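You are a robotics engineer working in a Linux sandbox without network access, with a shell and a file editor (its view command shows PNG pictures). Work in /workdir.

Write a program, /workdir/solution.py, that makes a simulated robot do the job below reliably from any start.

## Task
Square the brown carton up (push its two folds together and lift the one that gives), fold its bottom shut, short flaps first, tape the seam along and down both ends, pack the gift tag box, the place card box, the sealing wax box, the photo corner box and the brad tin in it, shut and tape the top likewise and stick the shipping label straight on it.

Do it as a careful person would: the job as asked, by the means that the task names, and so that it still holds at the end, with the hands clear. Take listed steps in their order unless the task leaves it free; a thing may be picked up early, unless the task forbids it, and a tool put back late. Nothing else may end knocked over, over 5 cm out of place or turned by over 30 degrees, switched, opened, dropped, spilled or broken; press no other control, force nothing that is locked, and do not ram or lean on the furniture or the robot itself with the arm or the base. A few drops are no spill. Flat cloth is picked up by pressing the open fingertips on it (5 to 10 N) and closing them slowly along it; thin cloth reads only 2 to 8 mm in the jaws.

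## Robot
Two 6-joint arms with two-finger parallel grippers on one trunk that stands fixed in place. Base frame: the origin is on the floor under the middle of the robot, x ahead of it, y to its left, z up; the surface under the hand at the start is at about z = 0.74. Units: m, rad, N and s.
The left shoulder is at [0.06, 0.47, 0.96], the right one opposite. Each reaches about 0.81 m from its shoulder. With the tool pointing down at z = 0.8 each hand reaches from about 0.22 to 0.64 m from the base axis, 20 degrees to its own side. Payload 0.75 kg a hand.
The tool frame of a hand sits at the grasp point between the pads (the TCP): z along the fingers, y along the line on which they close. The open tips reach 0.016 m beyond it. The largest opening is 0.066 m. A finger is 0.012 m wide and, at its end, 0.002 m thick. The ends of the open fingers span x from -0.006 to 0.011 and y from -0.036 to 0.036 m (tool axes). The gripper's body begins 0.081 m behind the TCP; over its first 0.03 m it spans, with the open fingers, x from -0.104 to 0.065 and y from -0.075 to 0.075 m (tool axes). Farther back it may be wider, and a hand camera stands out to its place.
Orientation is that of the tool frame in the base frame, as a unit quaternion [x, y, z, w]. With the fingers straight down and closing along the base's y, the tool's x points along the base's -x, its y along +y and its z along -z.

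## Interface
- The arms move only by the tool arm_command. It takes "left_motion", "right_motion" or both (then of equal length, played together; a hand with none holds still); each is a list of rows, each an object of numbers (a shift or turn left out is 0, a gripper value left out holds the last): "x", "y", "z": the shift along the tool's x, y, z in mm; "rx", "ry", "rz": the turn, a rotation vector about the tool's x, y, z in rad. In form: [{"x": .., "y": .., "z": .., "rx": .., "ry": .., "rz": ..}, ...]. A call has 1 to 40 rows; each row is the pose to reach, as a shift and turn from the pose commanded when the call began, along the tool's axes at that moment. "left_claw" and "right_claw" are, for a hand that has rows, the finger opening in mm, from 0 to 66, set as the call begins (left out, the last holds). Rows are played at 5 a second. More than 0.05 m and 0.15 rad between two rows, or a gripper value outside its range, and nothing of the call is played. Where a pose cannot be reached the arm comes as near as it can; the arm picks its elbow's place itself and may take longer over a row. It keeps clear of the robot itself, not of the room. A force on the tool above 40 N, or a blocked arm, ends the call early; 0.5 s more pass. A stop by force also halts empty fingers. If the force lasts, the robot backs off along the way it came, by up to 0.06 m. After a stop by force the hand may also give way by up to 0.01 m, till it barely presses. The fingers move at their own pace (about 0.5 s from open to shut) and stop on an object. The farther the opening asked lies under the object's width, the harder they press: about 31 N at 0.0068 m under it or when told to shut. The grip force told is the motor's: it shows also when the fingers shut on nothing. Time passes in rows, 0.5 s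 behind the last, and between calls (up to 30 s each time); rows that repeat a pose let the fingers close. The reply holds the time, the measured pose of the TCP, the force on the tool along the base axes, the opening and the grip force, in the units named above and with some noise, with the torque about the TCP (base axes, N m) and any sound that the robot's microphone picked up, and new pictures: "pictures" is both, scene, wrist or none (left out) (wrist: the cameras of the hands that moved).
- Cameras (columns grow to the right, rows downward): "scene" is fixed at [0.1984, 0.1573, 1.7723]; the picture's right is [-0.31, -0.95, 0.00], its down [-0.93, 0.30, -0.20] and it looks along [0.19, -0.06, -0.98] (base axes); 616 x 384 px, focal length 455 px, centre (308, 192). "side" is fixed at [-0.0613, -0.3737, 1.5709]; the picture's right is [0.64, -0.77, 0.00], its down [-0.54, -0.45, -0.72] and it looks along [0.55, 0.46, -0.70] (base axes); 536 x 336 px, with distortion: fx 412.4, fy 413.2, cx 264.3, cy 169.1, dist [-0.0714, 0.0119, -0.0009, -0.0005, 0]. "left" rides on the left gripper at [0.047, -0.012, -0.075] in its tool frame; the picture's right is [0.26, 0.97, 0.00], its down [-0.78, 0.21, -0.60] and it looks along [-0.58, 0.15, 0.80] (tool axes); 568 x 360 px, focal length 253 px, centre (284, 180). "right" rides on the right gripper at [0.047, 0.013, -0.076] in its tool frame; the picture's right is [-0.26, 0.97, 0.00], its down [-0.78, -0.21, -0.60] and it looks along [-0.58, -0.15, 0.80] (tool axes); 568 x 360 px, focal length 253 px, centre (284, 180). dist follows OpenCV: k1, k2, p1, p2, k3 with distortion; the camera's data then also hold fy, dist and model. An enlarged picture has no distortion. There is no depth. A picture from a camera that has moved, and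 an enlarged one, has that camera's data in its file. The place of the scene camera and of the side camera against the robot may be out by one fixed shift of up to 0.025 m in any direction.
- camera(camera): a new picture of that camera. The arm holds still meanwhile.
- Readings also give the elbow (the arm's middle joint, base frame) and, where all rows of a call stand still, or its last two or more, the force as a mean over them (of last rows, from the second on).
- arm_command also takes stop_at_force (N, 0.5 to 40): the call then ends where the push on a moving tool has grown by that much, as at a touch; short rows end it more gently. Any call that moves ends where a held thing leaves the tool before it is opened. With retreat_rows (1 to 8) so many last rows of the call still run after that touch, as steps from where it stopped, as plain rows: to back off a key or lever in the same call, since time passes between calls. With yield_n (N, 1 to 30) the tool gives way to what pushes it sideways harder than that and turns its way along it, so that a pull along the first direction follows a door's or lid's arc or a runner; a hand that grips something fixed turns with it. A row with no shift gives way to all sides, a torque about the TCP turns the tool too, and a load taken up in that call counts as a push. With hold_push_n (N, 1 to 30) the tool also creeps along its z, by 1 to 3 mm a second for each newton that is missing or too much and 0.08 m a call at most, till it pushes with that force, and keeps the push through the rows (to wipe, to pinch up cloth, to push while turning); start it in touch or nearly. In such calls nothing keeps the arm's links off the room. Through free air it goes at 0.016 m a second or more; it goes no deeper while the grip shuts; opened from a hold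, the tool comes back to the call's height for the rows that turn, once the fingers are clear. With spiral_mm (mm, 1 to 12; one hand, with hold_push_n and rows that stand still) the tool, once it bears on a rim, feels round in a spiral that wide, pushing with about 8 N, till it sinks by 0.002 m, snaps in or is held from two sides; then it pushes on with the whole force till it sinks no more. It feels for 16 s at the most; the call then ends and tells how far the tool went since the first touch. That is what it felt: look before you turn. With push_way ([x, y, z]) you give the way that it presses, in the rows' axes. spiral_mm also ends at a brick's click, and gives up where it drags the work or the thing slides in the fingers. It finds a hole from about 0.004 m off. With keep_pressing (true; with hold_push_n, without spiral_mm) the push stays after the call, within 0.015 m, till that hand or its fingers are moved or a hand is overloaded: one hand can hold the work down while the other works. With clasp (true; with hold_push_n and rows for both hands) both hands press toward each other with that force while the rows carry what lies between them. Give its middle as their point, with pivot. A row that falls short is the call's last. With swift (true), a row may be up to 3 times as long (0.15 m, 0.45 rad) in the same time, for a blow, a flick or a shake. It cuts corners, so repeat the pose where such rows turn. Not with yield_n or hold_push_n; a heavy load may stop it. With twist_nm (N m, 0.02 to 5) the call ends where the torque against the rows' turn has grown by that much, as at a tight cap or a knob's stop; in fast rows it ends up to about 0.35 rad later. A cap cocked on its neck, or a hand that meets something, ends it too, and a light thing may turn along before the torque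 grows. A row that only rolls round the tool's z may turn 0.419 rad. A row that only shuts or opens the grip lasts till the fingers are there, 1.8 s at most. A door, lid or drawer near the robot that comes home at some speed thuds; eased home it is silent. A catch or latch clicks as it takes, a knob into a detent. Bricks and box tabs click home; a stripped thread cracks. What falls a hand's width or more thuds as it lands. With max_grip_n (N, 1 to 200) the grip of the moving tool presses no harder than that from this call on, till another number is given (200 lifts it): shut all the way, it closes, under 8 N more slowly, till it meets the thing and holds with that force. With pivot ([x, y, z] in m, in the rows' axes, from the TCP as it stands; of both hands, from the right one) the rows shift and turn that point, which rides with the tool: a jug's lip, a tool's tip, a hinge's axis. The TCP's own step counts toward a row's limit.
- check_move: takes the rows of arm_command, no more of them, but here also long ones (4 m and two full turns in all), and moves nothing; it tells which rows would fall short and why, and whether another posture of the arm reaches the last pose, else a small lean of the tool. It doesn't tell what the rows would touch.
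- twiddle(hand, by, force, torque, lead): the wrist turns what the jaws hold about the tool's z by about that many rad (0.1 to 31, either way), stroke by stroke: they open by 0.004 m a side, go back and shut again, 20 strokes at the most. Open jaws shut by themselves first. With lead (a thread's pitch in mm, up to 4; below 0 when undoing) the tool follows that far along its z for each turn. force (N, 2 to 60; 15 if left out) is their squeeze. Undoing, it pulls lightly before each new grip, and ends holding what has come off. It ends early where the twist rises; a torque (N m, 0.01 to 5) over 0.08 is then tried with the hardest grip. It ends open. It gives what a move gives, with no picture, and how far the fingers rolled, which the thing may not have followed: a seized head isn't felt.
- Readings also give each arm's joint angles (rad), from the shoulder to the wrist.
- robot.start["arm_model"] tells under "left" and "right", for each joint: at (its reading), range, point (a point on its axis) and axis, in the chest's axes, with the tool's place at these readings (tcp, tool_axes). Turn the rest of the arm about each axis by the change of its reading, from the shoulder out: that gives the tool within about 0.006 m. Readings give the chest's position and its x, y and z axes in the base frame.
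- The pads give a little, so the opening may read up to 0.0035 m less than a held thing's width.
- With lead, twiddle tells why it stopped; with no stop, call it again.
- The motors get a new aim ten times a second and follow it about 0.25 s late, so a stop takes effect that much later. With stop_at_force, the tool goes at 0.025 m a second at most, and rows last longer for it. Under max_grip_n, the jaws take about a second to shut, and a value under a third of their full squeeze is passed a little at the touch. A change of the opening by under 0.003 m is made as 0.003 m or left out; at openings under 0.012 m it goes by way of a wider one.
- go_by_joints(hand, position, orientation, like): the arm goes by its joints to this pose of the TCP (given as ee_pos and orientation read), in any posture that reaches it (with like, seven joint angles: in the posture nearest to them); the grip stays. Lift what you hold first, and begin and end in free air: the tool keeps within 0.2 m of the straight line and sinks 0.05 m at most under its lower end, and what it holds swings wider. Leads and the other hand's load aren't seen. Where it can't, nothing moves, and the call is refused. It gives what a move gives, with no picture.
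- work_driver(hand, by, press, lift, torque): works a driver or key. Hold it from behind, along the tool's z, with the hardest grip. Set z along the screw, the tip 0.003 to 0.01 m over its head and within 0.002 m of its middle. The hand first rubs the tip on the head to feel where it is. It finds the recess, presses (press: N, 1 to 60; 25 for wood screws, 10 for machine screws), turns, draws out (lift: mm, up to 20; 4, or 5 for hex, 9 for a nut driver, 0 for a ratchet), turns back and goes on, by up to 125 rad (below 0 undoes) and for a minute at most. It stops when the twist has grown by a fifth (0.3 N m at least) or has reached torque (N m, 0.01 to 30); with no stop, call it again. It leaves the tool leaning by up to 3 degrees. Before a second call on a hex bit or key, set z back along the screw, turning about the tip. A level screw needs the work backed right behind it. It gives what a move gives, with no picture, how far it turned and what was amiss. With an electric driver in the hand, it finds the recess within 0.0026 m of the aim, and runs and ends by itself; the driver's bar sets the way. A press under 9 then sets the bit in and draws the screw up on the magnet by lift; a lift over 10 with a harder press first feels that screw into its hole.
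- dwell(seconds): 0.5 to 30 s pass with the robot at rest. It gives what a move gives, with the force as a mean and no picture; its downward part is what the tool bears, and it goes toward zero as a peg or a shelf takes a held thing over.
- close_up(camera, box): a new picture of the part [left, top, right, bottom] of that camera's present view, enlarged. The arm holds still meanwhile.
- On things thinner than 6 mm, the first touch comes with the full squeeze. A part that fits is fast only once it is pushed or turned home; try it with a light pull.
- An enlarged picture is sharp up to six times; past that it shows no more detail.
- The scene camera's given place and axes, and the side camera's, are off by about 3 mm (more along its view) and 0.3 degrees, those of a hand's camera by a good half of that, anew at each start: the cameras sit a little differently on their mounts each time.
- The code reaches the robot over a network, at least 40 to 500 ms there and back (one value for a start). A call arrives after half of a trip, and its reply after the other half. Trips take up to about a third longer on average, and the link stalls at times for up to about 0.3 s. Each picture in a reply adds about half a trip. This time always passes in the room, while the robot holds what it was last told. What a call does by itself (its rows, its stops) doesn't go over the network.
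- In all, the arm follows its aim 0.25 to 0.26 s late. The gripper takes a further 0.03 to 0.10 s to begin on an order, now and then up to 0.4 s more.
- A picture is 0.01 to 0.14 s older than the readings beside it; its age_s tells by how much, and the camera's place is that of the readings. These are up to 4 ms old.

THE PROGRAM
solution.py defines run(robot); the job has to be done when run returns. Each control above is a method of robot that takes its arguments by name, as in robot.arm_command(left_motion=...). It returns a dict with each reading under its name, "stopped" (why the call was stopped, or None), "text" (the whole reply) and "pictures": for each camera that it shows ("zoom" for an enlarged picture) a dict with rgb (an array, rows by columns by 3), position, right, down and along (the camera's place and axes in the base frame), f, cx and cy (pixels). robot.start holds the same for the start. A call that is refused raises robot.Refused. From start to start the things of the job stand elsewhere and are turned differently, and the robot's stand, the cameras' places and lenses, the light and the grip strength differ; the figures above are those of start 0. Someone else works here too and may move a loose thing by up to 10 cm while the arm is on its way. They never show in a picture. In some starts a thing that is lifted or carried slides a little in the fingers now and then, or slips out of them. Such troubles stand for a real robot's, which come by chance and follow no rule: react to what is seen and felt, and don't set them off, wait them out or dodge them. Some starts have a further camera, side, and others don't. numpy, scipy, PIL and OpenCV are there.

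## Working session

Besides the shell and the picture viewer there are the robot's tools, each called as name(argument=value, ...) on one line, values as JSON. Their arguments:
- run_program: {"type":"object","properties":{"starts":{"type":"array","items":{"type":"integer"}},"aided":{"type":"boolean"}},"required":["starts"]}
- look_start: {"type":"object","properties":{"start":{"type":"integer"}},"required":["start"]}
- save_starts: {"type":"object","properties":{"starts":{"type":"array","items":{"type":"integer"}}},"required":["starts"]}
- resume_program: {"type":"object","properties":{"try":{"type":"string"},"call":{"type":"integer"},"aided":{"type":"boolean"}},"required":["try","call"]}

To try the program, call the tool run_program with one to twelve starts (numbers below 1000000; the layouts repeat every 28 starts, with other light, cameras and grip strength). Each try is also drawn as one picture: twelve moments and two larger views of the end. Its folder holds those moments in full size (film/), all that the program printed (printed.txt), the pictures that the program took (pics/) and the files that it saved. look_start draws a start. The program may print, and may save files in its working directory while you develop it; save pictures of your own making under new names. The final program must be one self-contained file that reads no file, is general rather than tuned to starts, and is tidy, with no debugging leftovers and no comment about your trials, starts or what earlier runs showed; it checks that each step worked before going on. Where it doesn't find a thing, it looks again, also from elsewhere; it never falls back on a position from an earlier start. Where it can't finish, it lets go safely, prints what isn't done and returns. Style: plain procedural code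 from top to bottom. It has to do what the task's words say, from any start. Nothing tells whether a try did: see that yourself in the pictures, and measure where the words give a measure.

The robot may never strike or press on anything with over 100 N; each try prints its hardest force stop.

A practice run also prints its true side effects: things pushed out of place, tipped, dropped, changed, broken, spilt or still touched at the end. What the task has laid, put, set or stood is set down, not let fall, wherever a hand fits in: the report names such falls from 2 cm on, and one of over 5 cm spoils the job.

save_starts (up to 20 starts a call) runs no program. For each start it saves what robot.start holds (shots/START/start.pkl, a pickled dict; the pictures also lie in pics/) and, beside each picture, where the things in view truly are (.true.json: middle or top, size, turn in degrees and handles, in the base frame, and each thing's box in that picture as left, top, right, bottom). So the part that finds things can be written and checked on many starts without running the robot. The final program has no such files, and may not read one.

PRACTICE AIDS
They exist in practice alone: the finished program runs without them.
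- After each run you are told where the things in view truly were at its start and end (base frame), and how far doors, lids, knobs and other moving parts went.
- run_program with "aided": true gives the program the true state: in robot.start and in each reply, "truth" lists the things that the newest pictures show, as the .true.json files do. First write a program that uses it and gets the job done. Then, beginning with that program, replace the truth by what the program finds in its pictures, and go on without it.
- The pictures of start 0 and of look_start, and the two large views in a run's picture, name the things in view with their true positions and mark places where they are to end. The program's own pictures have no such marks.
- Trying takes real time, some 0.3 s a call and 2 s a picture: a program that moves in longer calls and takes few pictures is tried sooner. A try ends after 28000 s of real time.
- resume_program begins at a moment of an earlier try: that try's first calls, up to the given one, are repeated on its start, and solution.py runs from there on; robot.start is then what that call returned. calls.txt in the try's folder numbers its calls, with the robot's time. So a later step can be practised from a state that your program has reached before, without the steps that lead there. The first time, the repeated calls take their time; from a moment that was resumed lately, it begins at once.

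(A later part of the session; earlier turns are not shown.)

```bash
cd /workdir && cat src/p5_carton.py
```

```text
# ------------------------------------------------------------------ squaring and turning the carton

PLACE = {}      # where on the table each part of the job is done


def come_near(ways, opening):
    """Bring both hands to the start of their ways, which is in free air."""
    for hand, way in ways.items():
        approach(hand, way)
    jaws(left=opening, right=opening)


def still_there(within=0.012):
    """See whether the carton has stayed where it was, and the hands near it did not have to leave for that look."""
    before, hands = SPOT['carton'], [aim(hand) for hand in SIDE]
    return apart(see_carton(untouched=True), before) < within and np.allclose(hands, [aim(hand) for hand in SIDE])


def come_to_carton(plan, opening):
    """Bring both hands to the start of the ways that the plan gives for the carton's spot, again if it is moved meanwhile."""
    for _ in range(4):
        ways = plan(SPOT['carton'][:3])
        come_near(ways, opening)
        if still_there():
            return ways
    raise Failed('the carton keeps being moved')


def span():
    return np.linalg.norm(fingertip('left') - fingertip('right'))


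def rise(*hands, by=0.1):
    for hand in hands:
        push(hand, np.zeros(3))
    go(**{hand: shifted(aim(hand), by * Z) for hand in hands})


def nudge(hand, start, move, name):
    """Come down beside a thing with shut fingertips, and push them along this move."""
    points = [start + 0.12 * Z, start, start + move, start + 0.6 * move + 0.12 * Z]
    ways = [[tip(p, tool(bearing(start - SHOULDER[hand]) + turn, tilt)) for p in points] for tilt in (5, 20, 35, 50) for turn in (0, -40, 40)]
    way = max(ways, key=lambda way: min(spare(hand, way, 0, (name,)), spare(hand, way[:2], 0), 0.08))
    if room(hand, way[1:2], 0) < -0.002:
        raise Failed(f'there is no room for a hand beside the {name}')
    approach(hand, way, 0)
    go(0.008, **{hand: way[1:3]})
    go(**{hand: way[3]})
    park(hand)


def clasp(spot, across, z, turned, off):
    """Both hands flat on the carton's end walls, so far off them, having turned it away from the robot by so much."""
    a = heading(spot[2])
    forth = rot(a, turned * DEG) @ heading(spot[2] - 90)
    poses = {}
    for hand, side in SIDE.items():
        R = frame(-side * a * np.cos(10 * DEG) + forth * np.sin(10 * DEG), forth)
        poses[hand] = pose(at(spot, side * (LENGTH / 2 + off), across, z) - R @ [-0.004, 0, 0.015], R)
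    return poses


def clasp_spare(spot, across, z):
    ways = together([clasp(spot, across, z, 0, 0.02), clasp(spot, across, z, 0, -0.008), clasp(spot, across, 0.915, 90, 0)])
    return min(spare(hand, way, 0.046, ('carton',)) for hand, way in ways.items())


def plan_middle():
    """Choose the place between the tray and the tape gun where the carton is turned over."""
    near = max(STATE['mat'][0] - MAT_SIZE[0] / 2 + 0.08, 0.4)
    spots = [np.array([x, SPOT['tray'][1] - y, 90]) for x in near + np.arange(0, 0.07, 0.02) for y in np.arange(0.24, 0.33, 0.01)]
    PLACE['middle'] = max(spots, key=lambda spot: clasp_spare(spot, 0, 0.853) - 0.5 * spot[0])


def floor_room(spot):
    """How far the carton would be from the other things if it stood at this spot."""
    a, b = (0.185, 0.123) if STATE['stance'] == 'flat' else (LENGTH / 2, BREADTH / 2)
    return clearance(apply(placed(spot), shell((-a, a), (-b, b), (0.745, 0.746), 0.03)), ('table', 'carton'))


def floor_path(goal):
    """Spots from the carton's place to the goal that keep it clear of the other things."""
    spot, t = SPOT['carton'][:3], np.linspace(0, 1, 9)[:, None]
    paths = [spot + (goal - spot) * np.minimum(1, t * pace) for pace in ([1, 1, 1], [1, 1, 2], [2, 2, 1])]
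    return max(paths, key=lambda path: min(0.02, *map(floor_room, path[1:])))


def slide_flat(goal):
    """Press two fingertips on the flat carton and slide it to the goal."""
    path, ways = floor_path(goal), {}
    for hand, side in SIDE.items():
        points = [at(step, 0.07 * side, 0, TABLE + 0.014) for step in path]
        points = [points[0] + 0.06 * Z, points[0] + 0.012 * Z] + points
        ways[hand] = choose(hand, [[touch(p, tool(bearing(points[6] - SHOULDER[hand]) + turn, tilt)) for p in points]
                                   for tilt in (25, 35, 45) for turn in (0, 20 * side)], 0, ('table', 'carton'))
        approach(hand, ways[hand])
    jaws(left=0, right=0)
    if not still_there():
        return
    go(**{hand: way[1] for hand, way in ways.items()})
    for hand in SIDE:
        push(hand, -6 * Z)
    go(0.008, **{hand: way[2] for hand, way in ways.items()})
    go(0.012, **{hand: way[3:] for hand, way in ways.items()})
    behind = {hand: (aim(hand) - actual(hand))[:3, 3] * [1, 1, 0] for hand in SIDE}
    go(0.012, **{hand: shifted(aim(hand), np.clip(behind[hand], -0.015, 0.015)) for hand in SIDE})
    rise(*SIDE, by=0.08)
    expect_carton('flat', goal)


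def fold_tool(spot, hand, tilt, turn=0):
    return tool(spot[2] + 90 + 90 * SIDE[hand] + turn, tilt, -90 * SIDE[hand])


def folds(spot, angle, squeeze=0.0, slid=0.0, height=0.749, slopes=(0.2, 0.2)):
    """Where the fingertips hold the two folds with the walls at this angle, if they aim into them by squeeze, at these slopes."""
    across, sunk = -0.025 - squeeze / 2, np.interp(angle, (20, 60, 100, 130), (0, 0.005, 0.005, 0))
    low = TABLE + np.interp(angle, (25, 70), (0.0025, 0.0055))
    high = max(height, 0.7435 - sunk + 0.15 * np.sin(angle * DEG))
    return dict(left=at(spot, 0.18 + slid - squeeze, across, low + squeeze * slopes[0]),
                right=at(spot, -0.042 + slid + squeeze - 0.15 * np.cos(angle * DEG), across, high + squeeze * slopes[1]))


def fold_ways(spot, hand, angle=0, wide=0.012):
    """Ways for a hand to come down beside its fold; the left one so wide of it."""
    p = folds(spot, angle, -0.012 * (angle > 0))[hand] + wide * (hand == 'left') * heading(spot[2])
    return [[tip(p + up * Z, fold_tool(spot, hand, tilt, turn)) for up in (0.08, 0.014, 0)]
            for turn in (0, 15 * SIDE[hand]) for tilt in ((33, 30) if hand == 'left' else (30, 26))]


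def squaring_spare(spot):
    """What there is to spare in opening the carton out at this spot, and in clasping it afterward."""
    opened = np.r_[at(spot, 0.06 + drift_for(spot), 0, 0)[:2], spot[2]]
    clasping = [spare(hand, [T], 0.046, ('carton',)) + 0.05 for hand, T in clasp(opened, 0, 0.853, 0, 0.02).items()]
    return [8 * floor_room(spot)] + clasping + [max(spare(hand, way[2:], 0, ('table', 'carton')) for way in fold_ways(spot, hand)[1::2])
                                                for hand in SIDE]


def drift_for(spot):
    """How far the carton is slid to the right while it opens, so that it ends up in the middle."""
    return np.clip(PLACE['middle'][1] - spot[1] - 0.07, -0.06, 0)


def open_out(height, wide):
    """Push the two folds together, lift the right one, which gives, and take it well over the top, as it springs back."""
    spot, start = SPOT['carton'][:3], SPOT['carton'][3] * (STATE['stance'] == 'lying')
    if start:
        spot = np.r_[at(spot, 0.075 * np.cos(start * DEG) - 0.07, 0, 0)[:2], spot[2]]
    a, drift, slopes = heading(spot[2]), drift_for(spot) * (start < 60), [0.2, 0.2]
    ways = {hand: choose(hand, fold_ways(spot, hand, start, wide), 0, ('table', 'carton'), 0.04) for hand in SIDE}
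    high = choose('right', [[tip(folds(spot, angle, 0, drift)['right'], fold_tool(spot, 'right', 45, turn)) for angle in (90, 140)]
                            for turn in (0, -15, -30)], 0, ('carton',))[0]

    def hands(angles, squeezes):
        stations = []
        for angle, squeeze in np.broadcast(angles, squeezes):
            points = folds(spot, angle, squeeze / 1000, drift * np.interp(angle, (60, 90), (0, 1)), height + 0.0008, slopes)
            lean = between(ways['right'][-1], high, np.interp(angle, (max(start, 30), 130), (0, 1)))
            stations.append(dict(left=tip(points['left'], ways['left'][-1][:3, :3]), right=tip(points['right'], lean[:3, :3])))
        return together(stations)

    def withdraw():
        go(0.006, **hands([0], -8))
        go(0.01, **{hand: [aim(hand) @ pose(-0.03 * Z), shifted(aim(hand) @ pose(-0.03 * Z), 0.06 * Z)] for hand in SIDE})

    approach('left', ways['left'])
    approach('right', ways['right'] + hands([90, 140], 0)['right'])
    jaws(left=0, right=0)
    if not still_there():
        return
    go(0.015, **{hand: way[1] for hand, way in ways.items()})
    let_down(0.005, left=ways['left'][2], right=hands([start], -12 * (start > 0))['right'][0])
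    if not start:
        if fingertip('left')[2] > TABLE + 0.006:
            return rise(*SIDE, by=0.08)
        slopes[:] = min(0.2, 0.8 * sag('left', -a) - 0.2), 0.8 * sag('right', a) - 0.17
        go(0.004, left=hands([0], 4)['left'])
        go(0.005, **hands([0], 14))
        for _ in range(2):
            miss = height + 0.0005 - fingertip('right')[2]
            if abs(miss) < 0.0016:
                break
            go(0.005, **hands([0], 2))
            slopes[1] += np.clip(miss / 0.014, -0.25, 0.25)
            down = hands([0], 0)['right'][0]
            go(0.005, right=[shifted(down, -0.003 * a), shifted(down, 0.014 * Z - 0.003 * a)])
            let_down(0.005, right=down)
            go(0.005, **hands([0], 14))
        flat, firm = span(), min(1, 29 / max(np.linalg.norm(STATE['readings'][hand + '_wrist_force']) for hand in SIDE))
        go(0.01, **hands([4, 6, 8, 10, 12, 15, 18, 21, 25], firm * np.array([15, 16, 17, 18, 18, 15, 12, 10, 8])))
        if not 0.004 < flat - span() < 0.015:
            go(0.01, **hands([15, 8, 3, 0], [10, 10, 10, 6]))
            return withdraw()
    expect_carton('lying', np.r_[at(spot, 0.06 + drift, 0, 0)[:2], spot[2]], wall=80)
    go(0.012, **hands(np.r_[np.arange(start or 29, 94, 3), 95], 4))
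    go(0.02, left=[shifted(aim('left'), 0.01 * a + 0.03 * Z), shifted(aim('left'), 0.14 * a + 0.18 * Z)])
    go(0.015, right=hands([*range(100, 141, 5), 140, *range(135, 94, -5)], 2)['right']
       + [shifted(hands([92], 0)['right'][0], 0.05 * Z - 0.02 * a)])


def stands_open():
    """See how the carton is: flat, partly open, or well open, which is what this tells."""
    if STATE['stance'] == 'lying':
        seen = see_carton(walls=(80, 55, 30, 8))
        if seen[3] > 10:
            return seen[3] > 70
        expect_carton('flat', seen)
    see_carton()
    return False


def square_up():
    plan_middle()
    x = PLACE['middle'][0]
    goal = best_plan(lambda spot: squaring_spare(spot) + [0.25 - 0.014 * abs(spot[2] - 90), 0.2 - 3 * abs(spot[0] - x)],
                     [(x + dx, SPOT['tray'][1] - y, turn) for dx in (-0.02, 0.01) for y in (0.32, 0.34) for turn in (84, 90, 96)],
                     [0.015, 0.01, 4])
    enough = min(0.04, min(squaring_spare(goal)) - 0.03)
    tries = STATE.setdefault('fold tries', [*zip((0.749, 0.749, 0.7503, 0.7477, 0.749, 0.7515, 0.7465, 0.749), (0.012, 0.018, 0.018, 0.012) * 2)])
    for _ in tries:
        if stands_open():
            return
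        for _ in range(4 * (STATE['stance'] == 'flat')):
            if apart(SPOT['carton'], goal) < 0.008 or apart(SPOT['carton'], goal) < 0.03 and min(squaring_spare(SPOT['carton'][:3])) > enough:
                break
            slide_flat(goal)
            see_carton()
        tries.append(tries.pop(0))
        open_out(*tries[-1])
        park()
    raise Failed('the carton did not open out')


def turn_over(stance, across, z, goal, goal_z, top, opening=0.046):
    """Clasp the carton by its end walls and give it a quarter turn into this stance. The goal is where the clasped points end up."""
    def plan(spot):
        lean = max(0, BREADTH / 4 * np.cos(SPOT['carton'][3] * DEG)) * (STATE['stance'] == 'lying')
        start = np.r_[at(spot, -lean, across, 0)[:2], spot[2]]
        return together([clasp(start, 0, z + up, 0, off) for up, off in ((0.12, 0.036 + lean), (0, 0.02 + lean), (0, -0.008))]
                        + [clasp(start + (goal - start) * t / 90, 0, top, t, -0.008) for t in range(0, 91, 5)]
                        + [clasp(goal, 0, goal_z + up, 90, off) for up, off in ((0, -0.008), (0, 0.025), (0.13, 0.04))])

    left, right = come_to_carton(plan, opening).values()
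    go(0.02, left=left[1], right=right[1])
    settle(*SIDE)
    if any(map(blocked, SIDE)):
        go(0.01, **{hand: aim(hand) @ pose(-0.02 * Z) for hand in SIDE})
        raise Failed('something is in the way beside the carton')
    go(0.005, left=left[2], right=right[2])
    try:
        go(0.015, left=left[3:-3], right=right[3:-3])
    finally:
        if span() > LENGTH - 0.008 and gap(aim('left'), left[2])[1] > 50 * DEG:
            expect_carton(stance, PLACE['middle'], np.zeros(4))
    go(0.008, left=left[-3:-1], right=right[-3:-1])
    go(left=left[-1], right=right[-1])
    park()
    see_carton()
    if STATE['stance'] != stance:
        raise Failed('the carton slipped out of the hands')


def shove(by):
    """Push the lying carton along the table with one hand's fingertips, so far to the left."""
    spot, hand = SPOT['carton'][:3], 'right' if by > 0 else 'left'
    side = SIDE[hand]
    wall = side * LENGTH / 2 - 0.06 * np.cos(SPOT['carton'][3] * DEG)
    way = choose(hand, [[tip(at(spot, wall + shift, 0, z), tool(spot[2] + 90 + 90 * side + turn, tilt))
                         for shift, z in ((0.025 * side, 0.92), (0.025 * side, 0.775), (by, 0.775), (by + 0.03 * side, 0.79), (by + 0.03 * side, 0.92))]
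                        for tilt in (40, 50) for turn in (0, 20 * side)], 0, ('carton',))
    approach(hand, way, 0)
    if still_there():
        go(0.02, **{hand: way[1]})
        go(0.01, **{hand: way[2:]})
        expect_carton('lying', np.r_[at(spot, by, 0, 0)[:2], spot[2]], wall=SPOT['carton'][3])
    park(hand)
    see_carton()


def stand_on_top():
    """Where a hand would come down on something, the carton is clasped higher up, with the fingers closer together."""
    def clasping(check, z):
        return min(check(hand, [T], 0.046, ('carton',)) for hand, T in clasp(SPOT['carton'], 0, z, 0, 0.025).items())

    goal = PLACE['middle']
    if STATE['stance'] == 'lying':
        for _ in range(3):
            by = (goal - SPOT['carton'][:3])[:2] @ heading(SPOT['carton'][2])[:2]
            if abs(by) < 0.015 or clasping(spare, 0.875) > -0.02:
                break
            shove(by)
        up = 0.015 * (clasping(room, 0.853) < 0.005)
        turn_over('inverted', 0, 0.853 + up, goal + [0.025 + up, 0, 0], 0.864, 0.92 + 0.7 * up, 0.046 - up)
    picture = look_at(around(goal, 0.24, 0.97), 0)
    lying, standing = (fit_carton([picture], stance, np.r_[goal, 85, np.zeros(4)], 0.12, 18) for stance in ('lying', 'inverted'))
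    if lying[2] > standing[2]:
        expect_carton('lying', lying[0], wall=lying[0][3])
        raise Failed('the carton did not turn over')
    expect_carton('inverted', standing[0])


def swinging_ways(hand, spot, end, line, reach, count=2):
    """Ways for shut fingertips to push a wall round, ahead of its middle, then close in on it and shift it to the end spot."""
    side, turn = SIDE[hand], end[2] - spot[2]
    stations = [(0, 0, 0.02, 0.05), (0, 0, 0.02, 0), *[(t, 0, 0.003, 0) for t in np.linspace(0, 1, count)],
                (1, 0, -0.004, 0), (1, 1, -0.004, 0), (1, 1, 0.02, 0), (1, 1, 0.02, 0.05)]

    def fingers(turned, shift, off, up, tilt, follow):
        now, lead = line + turned * turn, np.clip((1 - turned) * turn, -22, 22)
        p = on_top(spot + shift * (end - spot), 0, 0, up - 0.022) + side * (reach + off) / np.cos(lead * DEG) * heading(now + lead)
        return tip(p, tool(follow * (now - 90) - 90 * side, tilt))

    return [[fingers(*station, tilt, follow) for station in stations] for follow in (0.5, 0.3) for tilt in (45, 38, 55)]


def best_stroke(goal):
    """Of the strokes that the arms can make: how much nearer the best brings the carton to the goal, its ways, and where it ends."""
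    spot, strokes = SPOT['carton'][:3], [(0, None, None)]
    for quarter, reach in ((0, LENGTH / 2), (90, BREADTH / 2)):
        line = (spot[2] + quarter) % 180
        for part in (1, 0.5, 0) * int(abs(line - 90) < 62):
            turn = part * (np.clip(line + goal[2] - spot[2], 36, 144) - line)
            along = heading(line + turn)
            end = spot + along * (along @ (goal - spot)) + turn * Z
            ways = {hand: choose(hand, swinging_ways(hand, spot, end, line, reach, 19), 0, ('carton',)) for hand in SIDE}
            if all(ease(hand, way)[1] is not None for hand, way in ways.items()):
                strokes.append((apart(spot, goal) - apart(end, goal), ways, end))
                break
    return max(strokes, key=lambda stroke: stroke[0])


def swing_to(goal):
    """Take the carton between two fingertips and turn it, stroke by stroke, until it stands at the goal."""
    for _ in range(9):
        gain, ways, end = best_stroke(goal)
        if gain < 0.014:
            return park()
        come_near(ways, 0)
        if not still_there():
            continue
        go(**{hand: way[1] for hand, way in ways.items()})
        go(0.006, **{hand: way[2] for hand, way in ways.items()})
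        go(0.012, **{hand: way[3:] for hand, way in ways.items()})
        expect_carton(STATE['stance'], end)
        see_carton()
    raise Failed('the carton could not be turned round')


def turn_to(goal):
    """Standing on its flaps near the table's edge, the carton is turned in the middle, so that none drops over the edge."""
    if STATE['stance'] == 'inverted' and SPOT['carton'][0] < STATE['mat'][0] - 0.163:
        for turn in SPOT['carton'][2], goal[2]:
            swing_to(np.r_[PLACE['middle'][:2], turn])
    swing_to(goal)


def stand_upright():
    goal = PLACE['middle']
    if STATE['stance'] == 'inverted':
        turn_to(goal)
        turn_over('on its side', -0.03, 0.864, goal + [0.02, 0, 0], 0.8465, 0.915)
    if STATE['stance'] == 'on its side':
        turn_over('upright', -0.033, 0.851, goal + [0.0325, 0, 0], 0.824, 0.9)
```

```bash
cd /workdir && cat src/p1_core.py src/p2_motion.py
```

```text
"""Square a carton up, tape its bottom, pack it, tape its top and label it, with two arms."""
import cv2
import numpy as np
from scipy import ndimage
from scipy.optimize import minimize
from scipy.spatial.transform import Rotation


class Failed(Exception):
    """A step could not be done as planned."""


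# ------------------------------------------------------------------ geometry

X, Y, Z = np.eye(3)
DEG = np.pi / 180
TABLE = 0.74


def unit(v):
    return np.asarray(v, float) / np.linalg.norm(v)


def rot(axis, angle):
    """The turn about a unit axis."""
    x, y, z = axis
    K = np.array([[0, -z, y], [z, 0, -x], [-y, x, 0]])
    return np.eye(3) + np.sin(angle) * K + (1 - np.cos(angle)) * K @ K


def turn_by(v):
    return Rotation.from_rotvec(v).as_matrix()


def turn_of(R):
    return Rotation.from_matrix(R).as_rotvec()


def frame(z, x):
    """Axes with this z, and with x as near as can be to the given one."""
    z = unit(z)
    x = unit(x - z * (z @ x))
    return np.c_[x, np.cross(z, x), z]


def pose(p, R=np.eye(3)):
    T = np.eye(4)
    T[:3, :3], T[:3, 3] = R, p
    return T


def inverse(T):
    return pose(-T[:3, :3].T @ T[:3, 3], T[:3, :3].T)


def apply(T, points):
    return np.asarray(points, float) @ T[:3, :3].T + T[:3, 3]


def shifted(T, d):
    return pose(T[:3, 3] + d, T[:3, :3])


def between(A, B, t):
    return pose(A[:3, 3] + t * (B[:3, 3] - A[:3, 3]), A[:3, :3] @ turn_by(t * turn_of(A[:3, :3].T @ B[:3, :3])))


def gap(A, B):
    """Distance and angle between two poses."""
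    return np.linalg.norm(B[:3, 3] - A[:3, 3]), np.arccos(np.clip((np.sum(A[:3, :3] * B[:3, :3]) - 1) / 2, -1, 1))


def heading(degrees):
    return np.array([np.cos(degrees * DEG), np.sin(degrees * DEG), 0])


def bearing(v):
    return np.arctan2(v[1], v[0]) / DEG


def wrap(value, period):
    return (value + period / 2) % period - period / 2


def placed(spot, z=0.0):
    """The frame of a thing that stands at spot = (x, y, turn in degrees)."""
    return pose([spot[0], spot[1], z], rot(Z, spot[2] * DEG))


def tool(azimuth, tilt, roll=0):
    """Tool axes: the fingers lean by tilt from straight down toward azimuth; with no roll they close level."""
    return rot(Z, azimuth * DEG) @ rot(Y, np.pi - tilt * DEG) @ rot(Z, roll * DEG)


def tip(p, R):
    """The tool pose that puts the fingertips at p."""
    return pose(p - 0.016 * R[:, 2], R)


def touch(p, R):
    """The tool pose that puts the shut fingertips over p, with their lowest corner at its height."""
    return tip(p - (corners((-0.004, 0.008), (-0.002, 0.002), (0,)) @ R[2]).min() * Z, R)


def corners(x, y, z):
    return np.array([[a, b, c] for a in x for b in y for c in z], float)


def shell(x, y, z, step=0.02):
    """Points all over the faces of a box."""
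    grid = corners(*[np.linspace(a, b, int(np.ceil((b - a) / step)) + 1) for a, b in (x, y, z)])
    return grid[np.isin(grid[:, 0], x) | np.isin(grid[:, 1], y) | np.isin(grid[:, 2], z)]


# ------------------------------------------------------------------ kinematics

SIDE = {'left': 1, 'right': -1}
SHOULDER = {hand: np.array([0.06, 0.47 * side, 0.96]) for hand, side in SIDE.items()}
UPPER, FORE, HAND, UPRIGHT = 0.3058, 0.3, 0.1998, 1.3748
LIMITS = np.array([[-3.054, 3.054], [-1.815, 1.221], [0.035, 3.106], [-3.054, 3.054], [-1.832, 2.199], [-3.054, 3.054]])
FLANGE = rot(Y, np.pi / 2)
MOUNT = {hand: np.eye(4) for hand in SIDE}      # how each arm truly stands against its drawing


def links(hand, q):
    """A point on each joint's axis, the axes, and the tool's pose, as the robot itself reckons them."""
    m, shoulder = -SIDE[hand], SHOULDER[hand]
    A = rot(Z, m * q[0])
    elbow = shoulder + A @ rot(Y, q[1] - UPRIGHT)[:, 0] * UPPER
    B = A @ rot(Y, q[1] + q[2] - np.pi / 2)
    wrist = elbow + B[:, 0] * FORE
    C = B @ rot(X, m * q[3]) @ rot(Y, q[4])
    R = C @ rot(X, m * q[5]) @ FLANGE
    points = np.array([shoulder, shoulder, elbow, wrist, wrist, wrist])
    axes = np.array([m * Z, A[:, 1], A[:, 1], m * B[:, 0], C[:, 1], m * C[:, 0]])
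    return points, axes, pose(wrist + R[:, 2] * HAND, R)


def nominal(hand, q):
    return links(hand, q)[2]


def forward(hand, q):
    return MOUNT[hand] @ nominal(hand, q)


def wrist_of(T):
    return T[:3, 3] - T[:3, 2] * HAND


def postures(hand, T):
    """Both sets of joint angles that give this pose; none where it is out of reach."""
    m, T = -SIDE[hand], inverse(MOUNT[hand]) @ T
    d = wrist_of(T) - SHOULDER[hand]
    r = np.linalg.norm(d)
    if not 0.05 < r < UPPER + FORE - 0.001:
        return []
    yaw, rise = np.arctan2(d[1], d[0]), np.arcsin(d[2] / r)
    lift = UPRIGHT - rise - np.arccos((UPPER ** 2 + r * r - FORE ** 2) / (2 * UPPER * r))
    bend = np.pi / 2 - rise + np.arccos((FORE ** 2 + r * r - UPPER ** 2) / (2 * FORE * r)) - lift
    M = (rot(Z, yaw) @ rot(Y, lift + bend - np.pi / 2)).T @ T[:3, :3] @ FLANGE.T
    pitch = np.arccos(np.clip(M[0, 0], -1, 1))
    return [np.array([m * yaw, lift, bend, m * np.arctan2(s * M[1, 0], -s * M[2, 0]), s * pitch,
                      m * np.arctan2(s * M[0, 1], s * M[0, 2])]) for s in (1, -1)]


def nearest(hand, T, near):
    """The joint angles for this pose that follow on from near."""
    found = postures(hand, T)
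    if not found:
        raise Failed(f'the {hand} hand cannot reach {np.round(T[:3, 3], 2)}')
    for q in found:
        q[[3, 5]] = near[[3, 5]] + wrap(q - near, 2 * np.pi)[[3, 5]]
    return min(found, key=lambda q: np.abs(q - near).sum())


def slack(q):
    """How far the joints are from their ends."""
    return min((q - LIMITS[:, 0]).min(), (LIMITS[:, 1] - q).min())


def hand_points(hand, opening):
    """Points on the outside of a hand, in its tool frame: rail, two cameras, motor, wrist and fingers."""
    y = -0.012 * SIDE[hand]
    parts = [shell((-0.022, 0.022), (-0.075, 0.075), (-0.1, -0.072), 0.03),
             shell((0.036, 0.062), (y - 0.018, y + 0.018), (-0.09, -0.066), 0.04),
             shell((-0.098, -0.065), (-0.022, 0.022), (-0.135, -0.098), 0.04),
             shell((-0.122, -0.098), (-0.022, 0.022), (-0.135, -0.115), 0.05),
             shell((-0.07, 0.036), (-0.03, 0.03), (-0.15, -0.113), 0.04),
             shell((-0.035, 0.035), (-0.035, 0.035), (-0.235, -0.15), 0.04)]
    for z in (0.016, 0.004, -0.012, -0.03, -0.046, -0.06):
        t = min(1, (0.016 - z) / 0.062)
        outer = opening / 2 + 0.002 + 0.023 * t
        parts.append(corners((-0.004 - 0.023 * t, 0.008 + 0.019 * t), (-outer, outer), (z,)))
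    return np.vstack(parts)


# ------------------------------------------------------------------ the arms

STATE = {}      # the robot, its newest readings and the scene camera
ARM = {}        # for each hand: calibration, aim, command and what it bears
BLOCKS = {}     # for each thing, the boxes that the hands keep clear of

HOME = np.array([-0.85, -0.3, 2.0, 0.0, 1.25, 0.0])
STIFFNESS = np.array([110, 106, 150, 30, 60, 20.])
# A joint's lag in degrees: constant, per N m of weight, friction, and friction per N m.
LAG = np.array([[0.05, 0, 0.15, 0], [0.2, 0.1, 0.5, 0.068], [0.15, 0.025, 0.4, 0.016],
                [0, 0.2, 0.2, 0], [0, 0.2, 0.22, 0], [0, 0, 0.25, 0]])
LAG_SPREAD = np.array([[0.1, 0, 0.05, 0], [0.2, 0.06, 0.1, 0.015], [0.2, 0.04, 0.1, 0.01],
                       [0.15, 0.2, 0.08, 0], [0.15, 0.2, 0.08, 0], [0.2, 0, 0.1, 0]])
FINGERTIP = np.array([0, 0, 0.016])
NO_FORCE = (FINGERTIP, np.zeros(3))


def call(control, **arguments):
    reply = getattr(STATE['robot'], control)(**arguments)
    STATE['readings'].update(reply)
    return reply


def joints(hand):
    return np.delete(STATE['readings'][hand + '_joint angles'], 2)


def width(hand):
    return STATE['readings'][hand + '_width']


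def actual(hand):
    """Where the tool truly is: the joint readings, put right by the calibration."""
    return forward(hand, joints(hand) + ARM[hand]['offset'])


def fingertip(hand):
    return apply(actual(hand), FINGERTIP)


def aim(hand):
    return forward(hand, ARM[hand]['q'])


def begin(robot):
    STATE.update(robot=robot, readings=dict(robot.start), doubts=[])
    for hand in SIDE:
        q = joints(hand)
        ARM[hand] = dict(offset=np.zeros(6), q=q, way=np.zeros(6), bias=np.zeros(6), lag=LAG.copy(), seen=[],
                         command=nominal(hand, q), load=NO_FORCE, push=NO_FORCE, held=np.zeros((0, 3)), opening=0.066)
    BLOCKS['table'] = [((0.9, 0, 0), 0.8, 2.0, TABLE)]
    BLOCKS['trunk'] = [((-0.2, 0, 0), 0.37, 0.62, 0.833)] + [((*s[:2], 0), 0.075, 0.075, 1.0) for s in SHOULDER.values()]


def distance(points, spot, a, b, top):
    """The least distance of the points from a box that stands at a spot, with this half length, half width and top."""
    p = (points - [spot[0], spot[1], top]) @ rot(Z, spot[2] * DEG)
    d = np.c_[np.abs(p[:, 0]) - a, np.abs(p[:, 1]) - b, p[:, 2]]
    return (np.linalg.norm(np.maximum(d, 0), axis=1) + np.minimum(d.max(1), 0)).min()


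def clearance(points, skip=()):
    """The least distance of the points from the known things."""
    return min(distance(points, *box) for name, boxes in BLOCKS.items() if name not in skip for box in boxes)


def room(hand, poses, opening=None, skip=()):
    """The least clearance of a hand, with what it holds, over these poses."""
    points = np.vstack([hand_points(hand, ARM[hand]['opening'] if opening is None else opening), ARM[hand]['held']])
    return clearance(np.vstack([apply(T, points) for T in poses]), skip)


def sag(hand, way):
    """How far the fingertips sink for each metre that they are held back while pushing this way."""
    points, axes, T = links(hand, ARM[hand]['q'])
    levers = np.cross(axes, apply(T, FINGERTIP) - points)
    give = levers.T @ (levers @ way / STIFFNESS)
    return give[2] / (give @ way)


def torques(hand, q):
    """The joint torques from the arm's own weight, and those from what the hand bears and pushes."""
    points, axes, T = links(hand, q)

    def of(p, force):
        return np.einsum('ij,ij->i', np.cross(p - points, force), axes)

    own = (of(points[0] + 0.7 * (points[2] - points[0]), -7.8 * Z) * [1, 1, 0, 0, 0, 0]
           + of((points[2] + points[3]) / 2, -10.9 * Z) * [1, 1, 1, 0, 0, 0] + of(apply(T, [-0.013, 0, -0.115]), -11 * Z))
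    return own, sum(of(apply(T, p), -force) for p, force in (ARM[hand]['load'], ARM[hand]['push']))


def lag_terms(hand):
    arm = ARM[hand]
    own, outer = torques(hand, arm['q'])
    return np.c_[np.ones(6), own, -arm['way'], -arm['way'] * np.abs(own + outer)], outer / STIFFNESS


def command_for(hand, q):
    """Take q as the new aim and give the joint angles to ask for, allowing for sag, friction and pushing."""
    arm = ARM[hand]
    arm['way'] = np.clip(arm['way'] + (q - arm['q']) / (0.25 * DEG), -1, 1)
    arm['q'] = q
    terms, give = lag_terms(hand)
    return q - arm['offset'] - (terms * arm['lag']).sum(1) * DEG - give + arm['bias']


def learn_lag(hand, before, asked):
    """Refit the lag of the joints that have just made a free move."""
    arm = ARM[hand]
    if arm['push'][1].any():
        return
    q = joints(hand)
    terms, give = lag_terms(hand)
    error = (q - asked - give) / DEG
    usable = (np.abs(q - before) > 0.7 * DEG) & (np.abs(arm['way']) > 0.99) & (np.abs(error - (terms * arm['lag']).sum(1)) < 1.5)
    usable[[3, 5]] &= abs(q[4]) > 0.3
    arm['seen'] = arm['seen'][-99:] + [(terms * usable[:, None], error * usable)]
    weight = 4 * 0.97 ** np.arange(len(arm['seen']))[::-1]
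    for j in range(6):
        A = np.array([t[j] for t, _ in arm['seen']])
        left = (np.array([e[j] for _, e in arm['seen']]) - A @ LAG[j]) * weight
        A = A * LAG_SPREAD[j] * weight[:, None]
        arm['lag'][j] = LAG[j] + LAG_SPREAD[j] * np.linalg.solve(A.T @ A + np.eye(4), A.T @ left)


def push(hand, force, at=FINGERTIP):
    """From the next move on, the hand presses with this force at this point of the tool."""
    ARM[hand]['push'] = (np.asarray(at, float), np.asarray(force, float))


def hop(hand, q, last_resort=False):
    """Go to these joint angles in one move by the joints."""
    arm = ARM[hand]
    kept, before = dict(arm), joints(hand)
    arm['bias'] = np.zeros(6)
    asked = np.clip(command_for(hand, q), LIMITS[:, 0] + 0.01, LIMITS[:, 1] - 0.01)
    T = nominal(hand, asked)
    try:
        reply = call('go_by_joints', hand=hand, position=T[:3, 3].tolist(), like=np.insert(asked, 2, 0).tolist(),
                     orientation=Rotation.from_matrix(T[:3, :3]).as_quat().tolist())
    except STATE['robot'].Refused:
        arm.update(kept)
        if np.abs(q - arm['q']).max() < 0.3:
            if last_resort:
                raise Failed(f'the {hand} arm found no way') from None
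            return play({hand: np.linspace(arm['q'], q, 5)[1:]})
        hop(hand, (arm['q'] + q) / 2, last_resort)
        return hop(hand, q, last_resort)
    arm['command'] = T
    if reply['stopped']:
        halted(hand)
        if 'held thing' not in reply['stopped']:
            raise Failed(reply['stopped'])
        return hop(hand, q, last_resort)
    learn_lag(hand, before, asked)


def halted(hand):
    """After a stop, the aim is where the arm has come to."""
    q = joints(hand)
    ARM[hand].update(q=q + ARM[hand]['offset'], way=np.zeros(6), command=nominal(hand, q))


def travel(hand, goal, skip=()):
    """Go to these joint angles through free air, raising the arm on the way as far as it needs."""
    start = ARM[hand]['q']
    ways = []
    for lift in (0, 0.15, 0.3, 0.5, 0.7):
        up = np.array([0, lift, 0, 0, 0, 0])
        stops = [start, start - up, goal - up, goal] if lift else [start, goal]
        path = np.vstack([np.linspace(a, b, int(np.abs(b - a).max() / 0.08) + 2) for a, b in zip(stops, stops[1:])])
        free = room(hand, [forward(hand, q) for q in path], skip=skip)
        ways.append((free - 0.01 * lift, stops))
        if free > min(0.04, room(hand, [aim(hand), forward(hand, goal)], skip=skip) - 0.004):
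            break
    stops = max(ways, key=lambda way: way[0])[1]
    for a, b in zip(stops, stops[1:]):
        for q in np.linspace(a, b, int(np.abs(b - a).max() / 1.8) + 2)[1:]:
            hop(hand, q)


def play(paths, hold=0, **options):
    """Follow joint paths of equal length by rows, with one hand or both."""
    paths = {hand: list(path) + [path[-1]] * hold for hand, path in paths.items()}
    before = {hand: joints(hand) for hand in paths}
    rows = {hand: [ARM[hand]['command']] for hand in paths}
    count = len(next(iter(paths.values())))
    for i in range(count):
        asked = {hand: command_for(hand, path[i]) for hand, path in paths.items()}
        ends = {hand: nominal(hand, q) for hand, q in asked.items()}
        n = 1 + int(max(np.max(np.divide(gap(rows[hand][-1], T), (0.048, 0.145))) for hand, T in ends.items()))
        for hand, T in ends.items():
            rows[hand] += [between(rows[hand][-1], T, (k + 1) / n) for k in range(n)]
    for first in range(1, len(next(iter(rows.values()))), 40):
        motions = {}
        for hand in paths:
            steps = [inverse(ARM[hand]['command']) @ T for T in rows[hand][first:first + 40]]
            motions[hand + '_motion'] = [dict(zip(('x', 'y', 'z', 'rx', 'ry', 'rz'),
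                                                  np.r_[1000 * D[:3, 3], turn_of(D[:3, :3])].tolist())) for D in steps]
        reply = call('arm_command', **motions, **options)
        for hand in paths:
            ARM[hand]['command'] = rows[hand][first:first + 40][-1]
        STATE['sounds'] = STATE.get('sounds', '') + ' '.join(s for s in reply['text'].split('\n') if s.startswith('heard'))
        if reply['stopped'] or 'short by' in reply['text']:
            return carry_on(paths, reply['stopped'], options)
    for hand in paths:
        learn_lag(hand, before[hand], asked[hand])


def carry_on(paths, stopped, options):
    """After a call has ended early: give up if a hand met something, else take up the paths again."""
    for hand in paths:
        halted(hand)
    if stopped and 'held thing' not in stopped:
        for hand in paths:
            push(hand, np.zeros(3))
            hop(hand, ARM[hand]['q'], True)
        raise Failed(stopped)
    apart = sum(np.array([np.add(*gap(aim(hand), forward(hand, q))) for q in path]) for hand, path in paths.items())
    nearest_row = min(int(np.argmin(apart)) + 1, len(apart) - 1)
    for hand, path in paths.items():
        hop(hand, path[nearest_row], True)
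    if nearest_row + 1 < len(apart):
        play({hand: path[nearest_row + 1:] for hand, path in paths.items()}, **options)


def trace(starts, ways, step=0.03, turn=0.1):
    """Joint paths, in time with each other, along straight lines through the poses of each hand."""
    count = max(len(way) for way in ways.values())
    ways = {hand: [forward(hand, starts[hand])] + list(way) + [way[-1]] * (count - len(way)) for hand, way in ways.items()}
    paths = {hand: [starts[hand]] for hand in ways}
    for i in range(count):
        n = 1 + int(max(np.max(np.divide(gap(way[i], way[i + 1]), (step, turn))) for way in ways.values()) - 1e-3)
        for hand, way in ways.items():
            for k in range(n):
                paths[hand].append(nearest(hand, between(way[i], way[i + 1], (k + 1) / n), paths[hand][-1]))
    return {hand: np.array(path[1:]) for hand, path in paths.items()}


def go(step=0.03, turn=0.1, hold=0, **ways):
    """Move the named hands along straight lines to a pose, or through a list of poses."""
    ways = {hand: [way] if isinstance(way, np.ndarray) else way for hand, way in ways.items()}
    paths = trace({hand: ARM[hand]['q'] for hand in ways}, ways, step, turn)
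    for hand, path in paths.items():
        if min(slack(q - ARM[hand]['offset']) for q in path) < 0:
            raise Failed(f'a joint of the {hand} arm would come to its end')
    play(paths, hold)


def together(stations):
    """Turn a list of {hand: pose} into {hand: list of poses}."""
    return {hand: [station[hand] for station in stations] for hand in stations[0]}


def ease(hand, way):
    """The best posture to begin this way in, and how well the arm gets through it: below 0, it doesn't."""
    stretch = 6 * (0.598 - max(np.linalg.norm(wrist_of(T) - SHOULDER[hand]) for T in way))
    options = []
    for start in postures(hand, way[0]):
        try:
            path = trace({hand: start}, {hand: way}, 0.06, 0.25)[hand]
        except Failed:
            break
        score = min(min(slack(q - ARM[hand]['offset']) for q in path) - 0.04, np.abs(path[:, 4]).min() - 0.15, stretch, 0.25)
        options.append((score - 0.003 * np.abs(start - ARM[hand]['q']).max(), start))
    return max(options, key=lambda option: option[0], default=(min(stretch, -0.04), None))


def spare(hand, way, opening=None, skip=()):
    """How much a hand has to spare on this way, in its joints and in room: below 0, it doesn't get through."""
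    return min(ease(hand, way)[0], 8 * room(hand, way, opening, skip))


def choose(hand, ways, opening=None, skip=(), enough=0.08):
    """The first of these ways that the hand has enough to spare on, else the best of them."""
    rated = []
    for way in ways:
        rated.append((spare(hand, way, opening, skip), way))
        if rated[-1][0] >= enough:
            break
    return max(rated, key=lambda option: option[0])[1]


def best_plan(margins, starts, steps):
    """The values that leave the most to spare in all the margins, searched from the best of the starts."""
    def tightness(x):
        return np.log(np.exp(-np.clip(margins(x), -2, 2) / 0.02).sum())

    start = np.array(min(starts, key=tightness), float)
    simplex = start + np.vstack([np.zeros(len(steps)), np.diag(steps)])
    return minimize(tightness, start, method='Nelder-Mead', options=dict(initial_simplex=simplex, maxfev=25 * len(steps))).x


def approach(hand, way, opening=None, skip=()):
    """Travel to the first of these poses, in a posture from which the others can be reached."""
    start = ease(hand, way)[1]
    if start is None:
        raise Failed(f'the {hand} hand cannot reach {np.round(way[0][:3, 3], 2)}')
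    travel(hand, start, skip)
    if opening is not None:
        jaws(**{hand: opening})


def held_up(hand):
    return actual(hand)[2, 3] - aim(hand)[2, 3]


def blocked(hand):
    """Whether the hand has come to rest on something on its way down."""
    return held_up(hand) > 0.009


def settle(*hands):
    """Take out what is left between aim and actual place. A hand that turns out to rest on something is not pressed on it."""
    for _ in range(3):
        hands = [hand for hand in hands if gap(actual(hand), aim(hand))[0] > 0.0015 and not blocked(hand)]
        if not hands:
            return
        before = {hand: (held_up(hand), ARM[hand]['bias']) for hand in hands}
        for hand in hands:
            arm = ARM[hand]
            error = arm['q'] - joints(hand) - arm['offset']
            error = np.clip(error, -DEG, DEG) * (np.abs(error) > 0.1 * DEG)
            arm['bias'] = arm['bias'] + error
            arm['way'] = np.where(error != 0, np.sign(error), arm['way'])
        play({hand: [ARM[hand]['q']] for hand in hands})
        for hand, (high, bias) in before.items():
            if high > 0.004 and held_up(hand) > 0.8 * high:
                ARM[hand]['bias'] = bias
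                hands.remove(hand)


def let_down(step, **goals):
    """Come down to these poses; the last few millimetres by the shoulders alone, which stop the most exactly.

    A hand that hardly follows has come to rest on something, and is not pressed on it."""
    def lower(hand, by):
        ARM[hand]['bias'] = ARM[hand]['bias'] + np.eye(6)[1] * by / np.linalg.norm((goals[hand][:3, 3] - SHOULDER[hand])[:2])

    def over(hand):
        return (fingertip(hand) - apply(goals[hand], FINGERTIP))[2]

    for hand in goals:
        lower(hand, -0.003)
    go(step, **goals)
    high = list(goals)
    for _ in range(3):
        steps = {hand: min(over(hand), 0.005) for hand in high if 0.0006 < over(hand) < 0.008}
        if not steps:
            return
        before = {hand: over(hand) for hand in steps}
        for hand, by in steps.items():
            lower(hand, by)
        play({hand: [ARM[hand]['q']] for hand in steps})
        for hand, by in steps.items():
            if by > 0.002 and before[hand] - over(hand) < 0.3 * by:
                lower(hand, -by)
                high.remove(hand)


def jaws(**openings):
    """Set the named hands' openings, in m."""
    for hand, opening in openings.items():
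        ARM[hand]['opening'] = opening
    play({hand: [ARM[hand]['q']] for hand in openings}, 2, **{hand + '_claw': 1000 * w for hand, w in openings.items()})


def park(*hands):
    for hand in hands or SIDE:
        if np.abs(ARM[hand]['q'] - HOME).max() > 0.01:
            travel(hand, HOME)
```

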